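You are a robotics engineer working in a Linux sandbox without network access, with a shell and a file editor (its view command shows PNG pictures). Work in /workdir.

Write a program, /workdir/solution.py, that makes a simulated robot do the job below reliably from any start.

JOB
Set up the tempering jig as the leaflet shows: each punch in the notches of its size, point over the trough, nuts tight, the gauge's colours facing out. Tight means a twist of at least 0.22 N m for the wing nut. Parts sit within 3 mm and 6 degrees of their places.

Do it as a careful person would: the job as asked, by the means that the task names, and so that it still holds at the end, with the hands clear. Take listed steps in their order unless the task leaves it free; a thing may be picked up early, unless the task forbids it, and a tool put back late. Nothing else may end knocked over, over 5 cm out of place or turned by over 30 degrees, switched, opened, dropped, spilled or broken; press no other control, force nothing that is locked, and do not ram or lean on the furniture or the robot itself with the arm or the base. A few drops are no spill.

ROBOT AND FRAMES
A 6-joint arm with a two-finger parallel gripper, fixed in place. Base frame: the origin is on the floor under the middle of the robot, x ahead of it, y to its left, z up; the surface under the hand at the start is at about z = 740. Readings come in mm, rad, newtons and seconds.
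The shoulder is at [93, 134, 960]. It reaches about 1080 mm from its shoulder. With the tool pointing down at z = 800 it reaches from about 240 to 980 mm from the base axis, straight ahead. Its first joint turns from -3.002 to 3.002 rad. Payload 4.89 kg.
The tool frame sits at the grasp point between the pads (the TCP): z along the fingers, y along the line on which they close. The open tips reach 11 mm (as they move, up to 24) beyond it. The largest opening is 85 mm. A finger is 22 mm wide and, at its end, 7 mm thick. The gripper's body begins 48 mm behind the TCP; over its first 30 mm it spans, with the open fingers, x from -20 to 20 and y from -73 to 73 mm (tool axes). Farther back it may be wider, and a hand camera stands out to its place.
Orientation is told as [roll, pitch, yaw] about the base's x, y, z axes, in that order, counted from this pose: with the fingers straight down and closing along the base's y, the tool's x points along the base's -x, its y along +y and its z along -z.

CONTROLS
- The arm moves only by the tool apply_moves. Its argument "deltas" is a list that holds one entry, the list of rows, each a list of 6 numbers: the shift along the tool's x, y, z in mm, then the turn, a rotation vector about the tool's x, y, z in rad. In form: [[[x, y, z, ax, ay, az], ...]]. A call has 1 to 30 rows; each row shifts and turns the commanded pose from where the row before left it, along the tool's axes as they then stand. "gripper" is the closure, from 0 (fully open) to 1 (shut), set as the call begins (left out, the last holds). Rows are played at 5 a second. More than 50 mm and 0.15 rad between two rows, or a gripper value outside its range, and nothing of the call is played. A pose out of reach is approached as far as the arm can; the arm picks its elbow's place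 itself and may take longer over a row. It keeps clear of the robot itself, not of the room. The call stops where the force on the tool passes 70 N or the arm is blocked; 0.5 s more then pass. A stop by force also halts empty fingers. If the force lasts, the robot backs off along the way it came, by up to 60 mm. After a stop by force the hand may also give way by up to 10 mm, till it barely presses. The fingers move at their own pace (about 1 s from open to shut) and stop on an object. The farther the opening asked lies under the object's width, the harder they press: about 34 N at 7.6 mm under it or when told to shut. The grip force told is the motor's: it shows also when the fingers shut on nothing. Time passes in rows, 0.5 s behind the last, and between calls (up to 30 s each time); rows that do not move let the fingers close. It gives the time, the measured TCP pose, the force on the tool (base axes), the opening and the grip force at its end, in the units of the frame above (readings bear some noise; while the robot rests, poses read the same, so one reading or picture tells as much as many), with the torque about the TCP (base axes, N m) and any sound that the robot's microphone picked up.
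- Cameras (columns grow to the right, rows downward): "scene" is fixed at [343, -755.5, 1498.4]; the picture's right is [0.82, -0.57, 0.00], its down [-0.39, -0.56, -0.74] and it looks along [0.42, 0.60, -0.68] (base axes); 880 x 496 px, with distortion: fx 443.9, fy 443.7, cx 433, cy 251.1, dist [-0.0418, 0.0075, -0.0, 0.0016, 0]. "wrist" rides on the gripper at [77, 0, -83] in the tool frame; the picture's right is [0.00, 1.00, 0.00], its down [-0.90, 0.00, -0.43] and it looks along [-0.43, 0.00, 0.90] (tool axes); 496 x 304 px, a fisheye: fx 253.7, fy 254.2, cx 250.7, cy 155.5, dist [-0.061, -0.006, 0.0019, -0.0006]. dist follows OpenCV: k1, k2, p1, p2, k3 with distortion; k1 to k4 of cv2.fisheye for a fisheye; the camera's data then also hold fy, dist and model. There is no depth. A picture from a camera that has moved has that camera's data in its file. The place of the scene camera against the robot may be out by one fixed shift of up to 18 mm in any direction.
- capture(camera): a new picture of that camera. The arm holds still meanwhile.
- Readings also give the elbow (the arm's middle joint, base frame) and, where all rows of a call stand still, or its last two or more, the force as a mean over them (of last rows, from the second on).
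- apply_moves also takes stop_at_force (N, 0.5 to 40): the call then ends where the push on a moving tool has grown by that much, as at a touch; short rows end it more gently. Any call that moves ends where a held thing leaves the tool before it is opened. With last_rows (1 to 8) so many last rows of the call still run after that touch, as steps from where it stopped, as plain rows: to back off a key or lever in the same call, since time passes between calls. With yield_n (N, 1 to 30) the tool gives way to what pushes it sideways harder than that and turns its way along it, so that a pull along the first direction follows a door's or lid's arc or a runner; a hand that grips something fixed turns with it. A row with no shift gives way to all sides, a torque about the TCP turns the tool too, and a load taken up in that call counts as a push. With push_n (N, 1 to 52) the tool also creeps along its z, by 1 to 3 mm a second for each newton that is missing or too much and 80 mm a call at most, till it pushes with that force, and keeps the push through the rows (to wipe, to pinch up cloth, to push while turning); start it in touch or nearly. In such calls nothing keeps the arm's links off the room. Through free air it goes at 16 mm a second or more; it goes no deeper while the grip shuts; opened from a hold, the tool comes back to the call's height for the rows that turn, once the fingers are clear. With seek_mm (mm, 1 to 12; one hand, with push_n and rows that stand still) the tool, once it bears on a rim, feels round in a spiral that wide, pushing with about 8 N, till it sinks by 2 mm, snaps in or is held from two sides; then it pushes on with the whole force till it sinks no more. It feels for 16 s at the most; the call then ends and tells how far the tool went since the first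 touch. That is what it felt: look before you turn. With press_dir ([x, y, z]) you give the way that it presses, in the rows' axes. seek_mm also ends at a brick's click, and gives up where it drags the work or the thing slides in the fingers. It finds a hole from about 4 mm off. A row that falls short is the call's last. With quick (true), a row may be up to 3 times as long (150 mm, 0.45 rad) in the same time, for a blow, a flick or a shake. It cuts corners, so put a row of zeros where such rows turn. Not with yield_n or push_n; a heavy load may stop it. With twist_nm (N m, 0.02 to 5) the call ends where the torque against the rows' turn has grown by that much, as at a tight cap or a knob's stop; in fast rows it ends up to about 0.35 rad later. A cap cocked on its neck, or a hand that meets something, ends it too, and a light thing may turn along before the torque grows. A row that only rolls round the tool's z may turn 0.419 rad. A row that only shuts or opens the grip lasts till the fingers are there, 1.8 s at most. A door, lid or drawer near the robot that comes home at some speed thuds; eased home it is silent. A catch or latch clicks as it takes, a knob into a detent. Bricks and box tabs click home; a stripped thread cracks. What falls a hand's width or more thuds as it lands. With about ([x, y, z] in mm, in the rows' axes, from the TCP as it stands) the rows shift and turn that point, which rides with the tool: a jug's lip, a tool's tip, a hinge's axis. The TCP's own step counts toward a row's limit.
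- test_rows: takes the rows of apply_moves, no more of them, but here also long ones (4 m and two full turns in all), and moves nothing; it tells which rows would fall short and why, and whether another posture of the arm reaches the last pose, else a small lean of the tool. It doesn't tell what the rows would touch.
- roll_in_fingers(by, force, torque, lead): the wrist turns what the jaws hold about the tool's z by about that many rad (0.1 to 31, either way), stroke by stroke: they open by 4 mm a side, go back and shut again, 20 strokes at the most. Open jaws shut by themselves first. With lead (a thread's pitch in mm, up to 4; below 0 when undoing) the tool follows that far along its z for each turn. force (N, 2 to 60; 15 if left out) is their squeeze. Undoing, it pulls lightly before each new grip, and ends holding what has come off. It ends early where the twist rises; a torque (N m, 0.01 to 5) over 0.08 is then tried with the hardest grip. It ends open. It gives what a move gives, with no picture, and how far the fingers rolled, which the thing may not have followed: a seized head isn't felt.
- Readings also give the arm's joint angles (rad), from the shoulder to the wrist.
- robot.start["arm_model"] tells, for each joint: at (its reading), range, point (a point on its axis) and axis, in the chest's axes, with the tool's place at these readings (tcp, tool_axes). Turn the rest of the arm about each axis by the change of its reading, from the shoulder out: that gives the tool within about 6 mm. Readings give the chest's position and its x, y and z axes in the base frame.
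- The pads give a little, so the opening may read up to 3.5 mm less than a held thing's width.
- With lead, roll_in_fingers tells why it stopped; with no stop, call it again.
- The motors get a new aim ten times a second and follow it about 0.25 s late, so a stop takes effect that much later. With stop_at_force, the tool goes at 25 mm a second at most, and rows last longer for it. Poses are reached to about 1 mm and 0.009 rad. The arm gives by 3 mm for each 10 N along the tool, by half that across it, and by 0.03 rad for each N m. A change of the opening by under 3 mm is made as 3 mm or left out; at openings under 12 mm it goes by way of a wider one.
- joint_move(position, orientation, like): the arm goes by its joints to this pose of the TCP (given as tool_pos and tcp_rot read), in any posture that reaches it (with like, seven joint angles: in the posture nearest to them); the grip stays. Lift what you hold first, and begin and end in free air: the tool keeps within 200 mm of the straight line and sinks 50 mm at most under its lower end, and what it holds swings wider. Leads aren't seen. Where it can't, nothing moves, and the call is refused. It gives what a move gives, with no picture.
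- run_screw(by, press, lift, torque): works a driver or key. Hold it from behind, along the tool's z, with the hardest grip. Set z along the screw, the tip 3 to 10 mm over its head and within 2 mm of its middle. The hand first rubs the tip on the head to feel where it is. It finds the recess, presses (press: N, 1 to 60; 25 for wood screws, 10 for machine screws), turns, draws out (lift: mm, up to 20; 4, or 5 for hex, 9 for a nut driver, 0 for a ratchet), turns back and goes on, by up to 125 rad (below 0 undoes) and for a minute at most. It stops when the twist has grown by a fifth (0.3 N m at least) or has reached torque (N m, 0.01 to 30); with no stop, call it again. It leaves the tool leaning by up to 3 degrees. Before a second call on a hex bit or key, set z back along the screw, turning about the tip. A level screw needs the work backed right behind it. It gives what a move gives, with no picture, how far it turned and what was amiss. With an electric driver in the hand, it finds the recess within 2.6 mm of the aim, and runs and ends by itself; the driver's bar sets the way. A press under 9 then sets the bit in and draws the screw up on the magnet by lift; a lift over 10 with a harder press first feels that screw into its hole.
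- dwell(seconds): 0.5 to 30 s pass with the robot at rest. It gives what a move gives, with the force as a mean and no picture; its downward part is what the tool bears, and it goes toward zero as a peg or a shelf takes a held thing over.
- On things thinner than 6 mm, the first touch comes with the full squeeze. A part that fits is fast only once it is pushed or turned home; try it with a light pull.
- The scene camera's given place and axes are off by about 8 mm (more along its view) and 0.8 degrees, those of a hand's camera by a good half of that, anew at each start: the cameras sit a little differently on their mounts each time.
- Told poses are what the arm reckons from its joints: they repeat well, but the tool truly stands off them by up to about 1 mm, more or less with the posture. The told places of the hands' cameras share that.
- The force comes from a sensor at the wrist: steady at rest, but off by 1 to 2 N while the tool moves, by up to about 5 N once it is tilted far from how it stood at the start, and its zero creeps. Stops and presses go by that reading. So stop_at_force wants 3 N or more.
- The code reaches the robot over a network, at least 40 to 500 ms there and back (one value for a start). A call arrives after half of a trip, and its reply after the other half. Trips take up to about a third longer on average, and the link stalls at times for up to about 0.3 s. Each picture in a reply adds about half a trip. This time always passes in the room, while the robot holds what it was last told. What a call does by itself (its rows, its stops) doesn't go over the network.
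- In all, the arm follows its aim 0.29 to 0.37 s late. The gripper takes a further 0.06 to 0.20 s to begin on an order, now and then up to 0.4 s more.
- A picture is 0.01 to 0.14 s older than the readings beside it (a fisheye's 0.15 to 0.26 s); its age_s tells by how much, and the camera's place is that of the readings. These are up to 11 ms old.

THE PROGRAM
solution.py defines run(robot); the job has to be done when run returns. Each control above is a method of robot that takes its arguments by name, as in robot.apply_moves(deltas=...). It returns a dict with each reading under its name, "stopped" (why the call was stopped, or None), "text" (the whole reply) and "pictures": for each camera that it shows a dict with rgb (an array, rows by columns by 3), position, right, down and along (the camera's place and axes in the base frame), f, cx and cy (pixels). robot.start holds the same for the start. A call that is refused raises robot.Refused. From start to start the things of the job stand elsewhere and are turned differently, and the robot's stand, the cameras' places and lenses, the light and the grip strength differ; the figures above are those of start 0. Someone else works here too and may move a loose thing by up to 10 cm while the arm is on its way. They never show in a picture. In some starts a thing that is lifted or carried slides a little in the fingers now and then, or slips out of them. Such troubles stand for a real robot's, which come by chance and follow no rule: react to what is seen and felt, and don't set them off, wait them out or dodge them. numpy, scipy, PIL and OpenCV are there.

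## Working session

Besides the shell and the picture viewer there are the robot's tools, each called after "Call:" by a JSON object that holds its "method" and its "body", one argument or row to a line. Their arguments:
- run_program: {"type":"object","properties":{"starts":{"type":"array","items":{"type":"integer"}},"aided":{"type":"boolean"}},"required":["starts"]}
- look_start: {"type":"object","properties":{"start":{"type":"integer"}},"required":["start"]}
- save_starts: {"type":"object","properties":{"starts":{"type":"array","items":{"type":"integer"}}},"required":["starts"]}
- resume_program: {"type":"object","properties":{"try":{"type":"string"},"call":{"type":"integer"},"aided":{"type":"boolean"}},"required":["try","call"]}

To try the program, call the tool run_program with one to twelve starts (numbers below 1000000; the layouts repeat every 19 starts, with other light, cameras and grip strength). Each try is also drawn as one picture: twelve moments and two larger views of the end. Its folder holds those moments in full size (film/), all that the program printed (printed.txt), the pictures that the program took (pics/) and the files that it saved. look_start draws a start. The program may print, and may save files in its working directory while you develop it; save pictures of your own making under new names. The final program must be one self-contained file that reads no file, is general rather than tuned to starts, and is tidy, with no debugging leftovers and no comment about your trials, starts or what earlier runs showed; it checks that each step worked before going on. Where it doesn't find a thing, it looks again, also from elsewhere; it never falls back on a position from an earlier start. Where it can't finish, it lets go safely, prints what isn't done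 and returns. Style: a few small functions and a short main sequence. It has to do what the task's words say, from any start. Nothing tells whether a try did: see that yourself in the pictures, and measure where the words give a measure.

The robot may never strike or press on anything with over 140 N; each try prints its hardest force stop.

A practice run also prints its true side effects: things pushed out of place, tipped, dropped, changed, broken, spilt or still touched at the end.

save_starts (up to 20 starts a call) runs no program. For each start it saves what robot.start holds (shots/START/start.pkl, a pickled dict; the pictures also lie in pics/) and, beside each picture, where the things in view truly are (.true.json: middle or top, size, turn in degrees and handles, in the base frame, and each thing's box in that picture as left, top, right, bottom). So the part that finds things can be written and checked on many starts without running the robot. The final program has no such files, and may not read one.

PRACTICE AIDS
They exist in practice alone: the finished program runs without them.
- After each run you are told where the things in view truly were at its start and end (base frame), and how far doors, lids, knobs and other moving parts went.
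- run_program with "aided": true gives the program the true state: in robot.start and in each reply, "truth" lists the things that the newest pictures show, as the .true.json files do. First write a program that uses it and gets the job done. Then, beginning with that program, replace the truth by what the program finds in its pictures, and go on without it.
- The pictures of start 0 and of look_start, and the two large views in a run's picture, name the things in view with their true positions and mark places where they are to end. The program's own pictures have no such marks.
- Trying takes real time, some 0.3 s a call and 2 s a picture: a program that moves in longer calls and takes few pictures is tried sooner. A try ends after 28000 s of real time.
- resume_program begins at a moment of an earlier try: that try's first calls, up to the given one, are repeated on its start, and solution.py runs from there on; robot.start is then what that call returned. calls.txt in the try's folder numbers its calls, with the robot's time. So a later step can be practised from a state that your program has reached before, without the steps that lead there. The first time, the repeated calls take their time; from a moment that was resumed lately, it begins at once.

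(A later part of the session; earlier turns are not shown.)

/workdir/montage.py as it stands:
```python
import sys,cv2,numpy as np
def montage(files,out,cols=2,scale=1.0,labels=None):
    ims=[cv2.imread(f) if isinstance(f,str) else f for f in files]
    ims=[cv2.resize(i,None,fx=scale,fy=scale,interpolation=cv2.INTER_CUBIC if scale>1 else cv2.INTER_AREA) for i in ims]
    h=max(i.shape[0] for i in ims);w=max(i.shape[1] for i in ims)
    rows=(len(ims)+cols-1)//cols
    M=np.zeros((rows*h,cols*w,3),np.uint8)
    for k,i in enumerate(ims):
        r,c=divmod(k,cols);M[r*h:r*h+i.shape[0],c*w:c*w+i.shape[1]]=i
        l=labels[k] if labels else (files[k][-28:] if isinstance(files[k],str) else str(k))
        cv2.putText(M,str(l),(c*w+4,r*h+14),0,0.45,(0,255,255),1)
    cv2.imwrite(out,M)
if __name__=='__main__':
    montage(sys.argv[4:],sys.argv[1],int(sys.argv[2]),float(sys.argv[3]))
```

View /workdir/tmp/a.png

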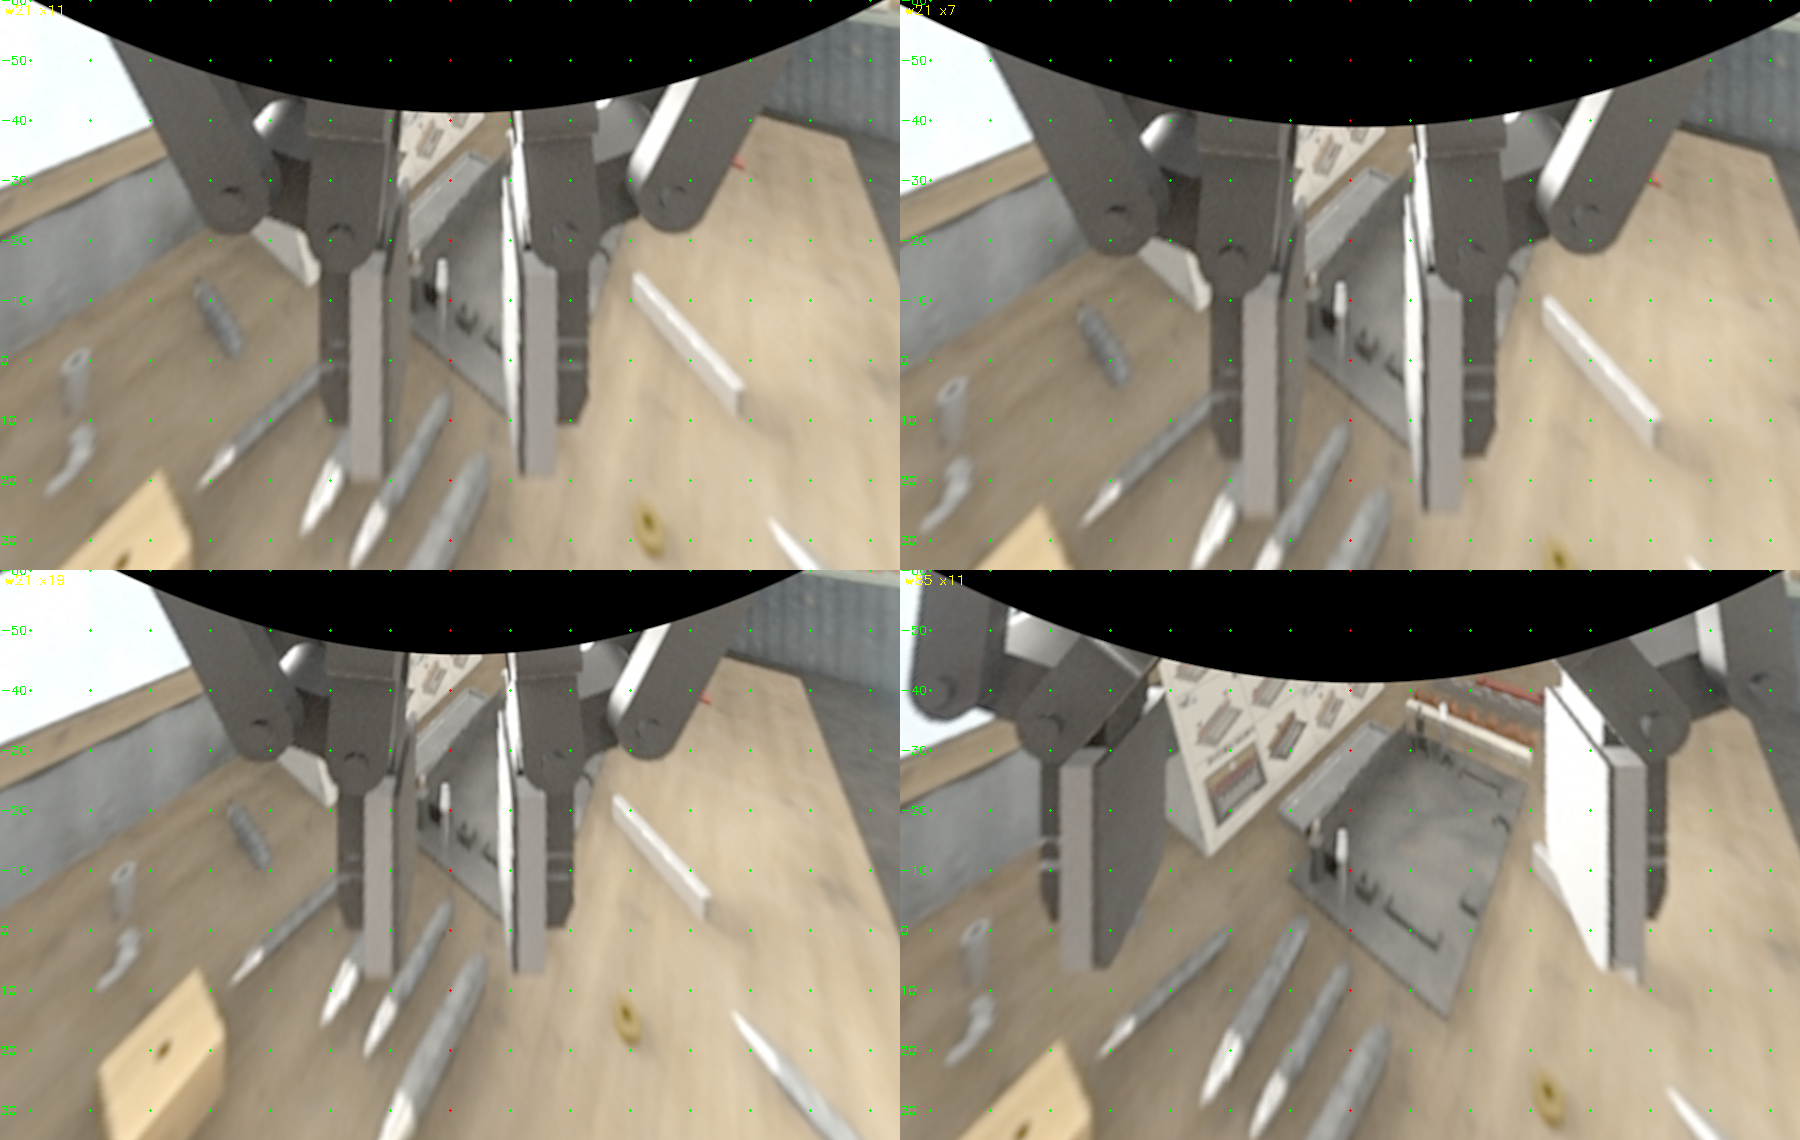

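View /workdir/tmp/b.png

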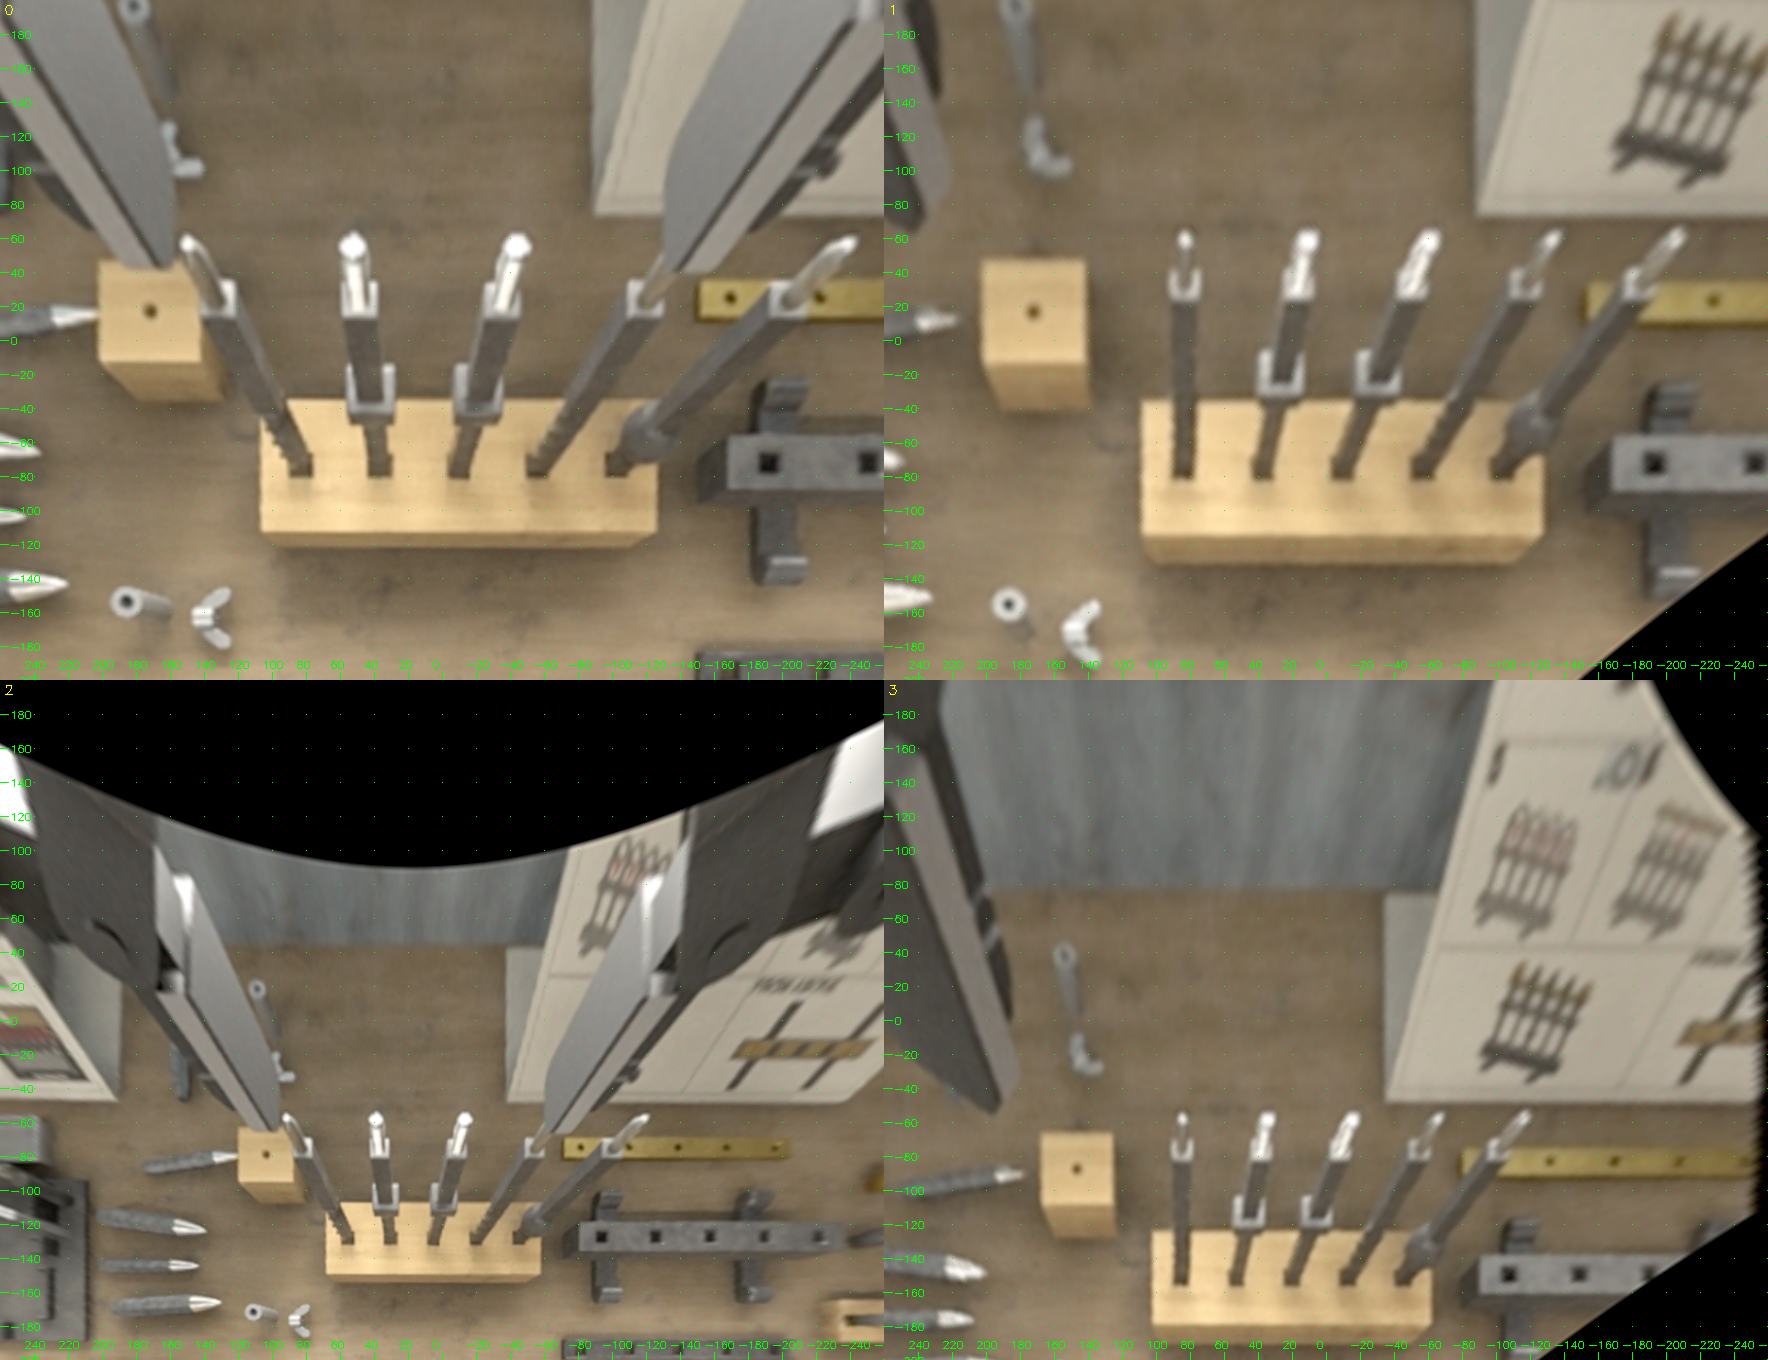

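```bash
cd /workdir; ls -la; cat geo.py devlib.py; cat vis0.py
```

```text
total 84
drwxr-xr-x  8 agent agent 4096 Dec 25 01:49 .
drwxr-xr-x 22 root  root  4096 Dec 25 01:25 ..
-rw-r--r--  1 agent agent 2879 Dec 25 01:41 ba.py
-rw-r--r--  1 agent agent 2113 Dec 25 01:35 devlib.py
-rw-r--r--  1 agent agent 1786 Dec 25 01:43 fitjig.py
-rw-r--r--  1 agent agent 4145 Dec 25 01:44 fitparts.py
-rw-r--r--  1 agent agent 1151 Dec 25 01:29 geo.py
-rw-r--r--  1 agent agent  791 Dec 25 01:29 montage.py
-rw-r--r--  1 agent agent  940 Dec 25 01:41 ortho.py
drwxr-xr-x  2 agent agent 4096 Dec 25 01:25 pics
drwxr-xr-x  7 agent agent 4096 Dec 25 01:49 runs
drwxr-xr-x 21 agent agent 4096 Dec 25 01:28 shots
-rw-r--r--  1 agent agent  564 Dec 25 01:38 show.py
-rw-r--r--  1 agent agent 3196 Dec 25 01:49 solution.py
drwxr-xr-x  2 agent agent 4096 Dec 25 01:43 src
drwxr-xr-x  3 agent agent 4096 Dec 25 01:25 start0
drwxr-xr-x  2 agent agent 4096 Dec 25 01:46 tmp
-rw-r--r--  1 agent agent 6636 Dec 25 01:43 vis0.py
import numpy as np, cv2, json
def rays(cam,uv):
    uv=np.asarray(uv,float).reshape(-1,1,2)
    K=np.array([[cam['f'],0,cam['cx']],[0,cam['fy'],cam['cy']],[0,0,1]])
    D=np.array(cam['dist'],float)
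    if cam['model']=='fisheye': n=cv2.fisheye.undistortPoints(uv,K,D)
    else: n=cv2.undistortPoints(uv,K,D)
    n=n.reshape(-1,2)
    return n[:,:1]*np.array(cam['right'])+n[:,1:]*np.array(cam['down'])+np.array(cam['along'])
def on_plane(cam,uv,z):
    r=rays(cam,uv);p=np.array(cam['position'])
    return p+r*((z-p[2])/r[:,2])[:,None]
def project(cam,P):
    P=np.asarray(P,float)
    q=(P-np.array(cam['position']))@np.array([cam['right'],cam['down'],cam['along']]).T
    k=cam['dist']
    if cam['model']=='fisheye':
        r=np.hypot(q[...,0],q[...,1]);t=np.arctan2(r,q[...,2]);t2=t*t
        s=t*(1+t2*(k[0]+t2*(k[1]+t2*(k[2]+t2*k[3]))))/np.maximum(r,1e-9)
        x,y=q[...,0]*s,q[...,1]*s
    else:
        a,b=q[...,0]/q[...,2],q[...,1]/q[...,2];r2=a*a+b*b
        s=1+r2*(k[0]+r2*(k[1]+r2*k[4]))
        x=a*s+2*k[2]*a*b+k[3]*(r2+2*a*a);y=b*s+k[2]*(r2+2*b*b)+2*k[3]*a*b
    return np.stack([cam['f']*x+cam['cx'],cam['fy']*y+cam['cy']],-1)
import numpy as np, time, pickle
from scipy.spatial.transform import Rotation as Rot
np.set_printoptions(suppress=True,linewidth=160)
R0=np.diag([-1.,1,-1])
def rot(rpy): return Rot.from_euler('xyz',rpy).as_matrix()@R0
def rpy(R): return Rot.from_matrix(R@R0).as_euler('xyz')
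LOG=[]
class A:
    def __init__(s,robot):
        s.r=robot; s.take(robot.start); s.cp,s.ca=s.p.copy(),np.array(robot.start['tcp_rot'],float)
    def take(s,o):
        s.o=o; s.p=np.array(o['tool_pos'],float); s.R=rot(o['tcp_rot']); return o
    def go(s,p=None,ang=None,still=2,step=45,quiet=False,strict=True,**k):
        p=s.cp if p is None else np.array(p,float); ang=s.ca if ang is None else np.array(ang,float)
        n=int(max(1,np.ceil(np.linalg.norm(p-s.cp)/step),np.ceil(np.linalg.norm(ang-s.ca)/0.14)))
        rows=[];Rc=rot(s.ca)
        for i in range(n):
            Rn=rot(s.ca+(ang-s.ca)*(i+1)/n)
            rows.append([*(Rc.T@(p-s.cp)/n),*Rot.from_matrix(Rc.T@Rn).as_rotvec()]); Rc=Rn
        rows=[[float(x) for x in r] for r in rows]+[[0.]*6]*still
        while rows:
            o=s.take(s.r.apply_moves(deltas=[rows[:30]],**k)); rows=rows[30:]
            if o['stopped']: break
        s.cp,s.ca=p,ang
        e=Rot.from_matrix(s.R@Rc.T).as_rotvec()
        if not quiet: print('go',p.round(1),ang.round(2),'err',(s.p-p).round(1),(e*1000).round(0),o['stopped'],o['time_s'])
        if o['stopped'] or np.linalg.norm(s.p-p)>5 or np.linalg.norm(e)>0.05:
            print(o['text'])
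            if strict: save(); raise RuntimeError('off')
            s.cp=s.p.copy()
        return o
    def snap(s,tag='',cam='wrist'):
        o=s.r.capture(camera=cam)
        LOG.append(dict(tag=tag,pic=o['pictures'][cam],truth=o.get('truth'),read={k:v for k,v in s.o.items() if k not in('pictures','truth')},cp=s.cp,ca=s.ca))
        return o
    def view(s,target,yaw,dist=180,pitch=0,tag=''):
        R=rot([0,pitch,yaw])
        c=np.array(target,float)-R@np.array([-0.43,0,0.903])*dist
        s.go(c-R@np.array([77,0,-83]),[0,pitch,yaw])
        return s.snap(tag)
def save(): pickle.dump(LOG,open('log.pkl','wb'))
"""modelling-time fitter"""
import numpy as np, cv2, pickle
from scipy.spatial.transform import Rotation as Rot
from geo import project
from ba import corrected,fmask
from montage import montage
np.set_printoptions(suppress=True,linewidth=170,precision=2)
def unit(v): return v/np.maximum(np.linalg.norm(v,axis=-1,keepdims=True),1e-9)
def ring(r,z,n=20,x=0,y=0,ph=0.5):
    a=(np.arange(n)+ph)*2*np.pi/n
    return np.c_[x+r*np.cos(a),y+r*np.sin(a),np.full(n,float(z))]
def rect(x0,x1,y0,y1,z): return np.array([[x0,y0,z],[x1,y0,z],[x1,y1,z],[x0,y1,z]],float)
def box(x0,x1,y0,y1,z0,z1): return np.array([rect(x0,x1,y0,y1,z0),rect(x0,x1,y0,y1,z1)])
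def lathe(prof,n=20,x=0,y=0): return np.array([ring(r,z,n,x,y) for r,z in prof])
def loft_edges(V):
    m,n,_=V.shape;W=np.roll(V,-1,1);c=V.mean((0,1))
    side=unit(np.cross(W[1:]-V[:-1],V[1:]-W[:-1]));side*=np.sign(((V[1:]+W[:-1])/2-c)[...,None,:]@side[...,None])[...,0]
    caps=[unit(np.cross(V[k]-V[k].mean(0),W[k]-V[k].mean(0)).sum(0)) for k in (0,-1)]
    caps=[q*np.sign(q@(V[k].mean(0)-c)) for q,k in zip(caps,(0,-1))]
    N=np.concatenate([np.tile(caps[0],(1,n,1)),side,np.tile(caps[1],(1,n,1))])
    E=np.concatenate([np.stack([V,W,N[:-1],N[1:]],2).reshape(-1,4,3),np.stack([V[:-1],V[1:],side,np.roll(side,1,1)],2).reshape(-1,4,3)])
    nn=np.r_[side.reshape(-1,3),caps];pp=np.r_[V[:-1].reshape(-1,3),[V[0,0],V[-1,0]]]
    return E,np.c_[nn,(nn*pp).sum(1)]
class Shape:
    def __init__(s,solids,marks=(),step=2.5,like=None):
        EP=[loft_edges(np.asarray(V,float)) for V in solids]
        s.planes=np.concatenate([p for _,p in EP]);s.first=np.cumsum([0]+[len(p) for _,p in EP[:-1]])
        E=[e for e,_ in EP];tag=[np.full(len(e),i) for i,e in enumerate(E)]
        for M,nrm in marks:
            E.append(np.stack([M,np.roll(M,-1,0),np.tile(nrm,(len(M),1)),-np.tile(nrm,(len(M),1))],1));tag.append(np.full(len(M),-1))
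        E=np.concatenate(E);tag=np.concatenate(tag)
        if like is None:
            k=np.maximum(1,np.round(np.linalg.norm(E[:,1]-E[:,0],axis=1)/step)).astype(int)
            s.e=np.repeat(np.arange(len(E)),k);s.f=np.concatenate([(np.arange(j)+.5)/j for j in k])
            P=E[s.e,0]+s.f[:,None]*(E[s.e,1]-E[s.e,0]);a,b=E[s.e,2]*.3,E[s.e,3]*.3
            seam=(s.inside(P+a-b)|s.inside(P-a+b))&~s.inside(P+a+b)&(np.abs((a*b).sum(1))<0.03)
            s.e,s.f=s.e[~seam],s.f[~seam]
        else: s.e,s.f=like.e,like.f
        E=E[s.e];s.tag=tag[s.e]
        s.P=E[:,0]+s.f[:,None]*(E[:,1]-E[:,0]);s.T=unit(E[:,1]-E[:,0]);s.A,s.B=E[:,2],E[:,3];s.sharp=(s.A*s.B).sum(1)<0.8
    def inside(s,P):
        return (np.maximum.reduceat(P@s.planes[:,:3].T-s.planes[:,3],s.first,1)<0).any(1)
    def hides(s,P,eye):
        d=unit(eye-P)@s.planes[:,:3].T;h=s.planes[:,3]-0.25-P@s.planes[:,:3].T
        t=h/np.where(abs(d)<1e-9,1e-9,d)
        lo=np.maximum.reduceat(np.where(d<=-1e-9,t,-1e9),s.first,1);hi=np.minimum.reduceat(np.where(d>-1e-9,t,1e9),s.first,1)
        return ((lo<hi)&(hi>0)).any(1)
    def seen(s,eye):
        v=eye-s.P;a=(v*s.A).sum(1)>0;b=(v*s.B).sum(1)>0
        i=np.flatnonzero((a!=b)|(a&b&s.sharp))
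        return i[~s.hides(s.P[i],eye)]
def pose(x,y,z,yaw=0,pitch=0,roll=0):
    T=np.eye(4);T[:3,:3]=Rot.from_euler('xyz',[roll,pitch,yaw]).as_matrix();T[:3,3]=x,y,z;return T
def tf(T,P): return P@T[:3,:3].T+T[:3,3]
def prep(c):
    if 'img' not in c: c['img']=cv2.GaussianBlur(np.sqrt(c['rgb'].astype(np.float32)/255),(0,0),0.6)
    return c['img']
MASK=fmask()
def measure(c,S,T,R,sig,occ=(),maxd=1e9):
    eye=np.array(c['position']);i=S.seen(tf(np.linalg.inv(T),eye))
    W=tf(T,S.P[i]);uv=project(c,W);t=unit(project(c,tf(T,S.P[i]+.5*S.T[i]))-uv);n=np.c_[-t[:,1],t[:,0]]
    ok=(uv[:,0]>3)&(uv[:,0]<492)&(uv[:,1]>3)&(uv[:,1]<300)&(np.linalg.norm(W-eye,axis=1)<maxd)
    ok[ok]=c.get('mask',MASK)[uv[ok,1].astype(int),uv[ok,0].astype(int)]>0
    for So,To in occ:
        Ti=np.linalg.inv(To);ok&=~So.hides(tf(Ti,W),tf(Ti,eye))
    i,uv,t,n=i[ok],uv[ok],t[ok],n[ok]
    if not len(i): return i,uv,n,np.zeros(0)
    s=np.arange(-R-1,R+1.01,.5);prof=0
    for k in(-1.2,0,1.2):
        m=(uv[:,None]+s[None,:,None]*n[:,None]+k*t[:,None]).astype(np.float32)
        prof=prof+cv2.remap(prep(c),m[...,0],m[...,1],cv2.INTER_CUBIC,borderMode=cv2.BORDER_REPLICATE)/3
    g=np.linalg.norm(prof[:,2:]-prof[:,:-2],axis=2);s=s[1:-1]
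    pk=(g[:,1:-1]>=g[:,2:])&(g[:,1:-1]>g[:,:-2])
    sc=pk*np.minimum(g[:,1:-1],0.08)**.5*np.exp(-.5*(s[1:-1]/sig)**2);j=sc.argmax(1)+1;r=np.arange(len(j))
    a,b,d=g[r,j-1],g[r,j],g[r,j+1];off=s[j]+.25*np.clip((a-d)/np.minimum(a-2*b+d,-1e-6),-2,2)
    w=np.clip((b-.012)/.04,0,1)*(sc.max(1)>0)
    return i,uv+off[:,None]*n,n,w
def fit(build,x0,sig,cams,sched=((6,4),(4,2.5),(3,1.5),(2,1),(2,1),(2,1)),maxd=1e9,verbose=True):
    """build(x, like) -> (list of (Shape,T), list of camera dicts); sig: prior widths"""
    x0=np.array(x0,float);x=x0.copy();sig=np.array(sig,float);free=np.flatnonzero(sig>0)
    for R,sg in sched:
        O,C=build(x,None)
        M=[[measure(c,S,T,R,sg,[o for o in O if o[0] is not S],maxd) for S,T in O] for c in C]
        def res(x):
            O2,C2=build(x,[o[0] for o in O])
            return np.concatenate([((project(c,tf(T,S.P[m[0]]))-m[1])*m[2]).sum(1) for c,mm in zip(C2,M) for (S,T),m in zip(O2,mm)])
        w0=np.concatenate([m[3] for mm in M for m in mm]);r=res(x);J=[]
        for k in free:
            y=x.copy();h=min(sig[k]*.01,.02);y[k]+=h;J.append((res(y)-r)/h)
        J=np.array(J).T;dx=np.zeros(len(free))
        for _ in range(6):
            w=w0/(1+((r+J@dx)/(.5*sg))**2)/sg**2
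            H=J.T@(J*w[:,None])+np.diag(1/sig[free]**2)
            dx=-np.linalg.solve(H,J.T@(w*r)+(x-x0)[free]/sig[free]**2)
        x[free]+=dx
        if verbose: print('n',len(r),'inl',round(float((w0*(abs(r)<1)).sum()/len(r)),3),'med',round(float(np.median(abs(r[w0>.5]))),3))
    sd=np.zeros(len(x));sd[free]=np.sqrt(np.diag(np.linalg.inv(H)))
    return x,sd
def overlay(c,O,k=4,crop=None,g=1.5,gain=1):
    im=cv2.resize(cv2.cvtColor(c['rgb'],cv2.COLOR_RGB2BGR),None,fx=k,fy=k,interpolation=cv2.INTER_CUBIC)
    im=np.clip(gain*255*(im/255.)**(1/g),0,255).astype(np.uint8);U=[]
    for S,T in O:
        i=S.seen(tf(np.linalg.inv(T),np.array(c['position'])));uv=project(c,tf(T,S.P[i]));U.append(uv)
        for p in uv:
            if abs(p).max()<2000: cv2.circle(im,tuple(np.round(((p+.5)*k-.5)*16).astype(int)),12,(0,255,0),-1,cv2.LINE_AA,4)
    if crop is not None:
        ctr=project(c,np.array(crop[0],float));M=np.float32([[1,0,crop[1]/2-ctr[0]*k],[0,1,crop[2]/2-ctr[1]*k]])
        im=cv2.warpAffine(im,M,(crop[1],crop[2]))
    return im
```

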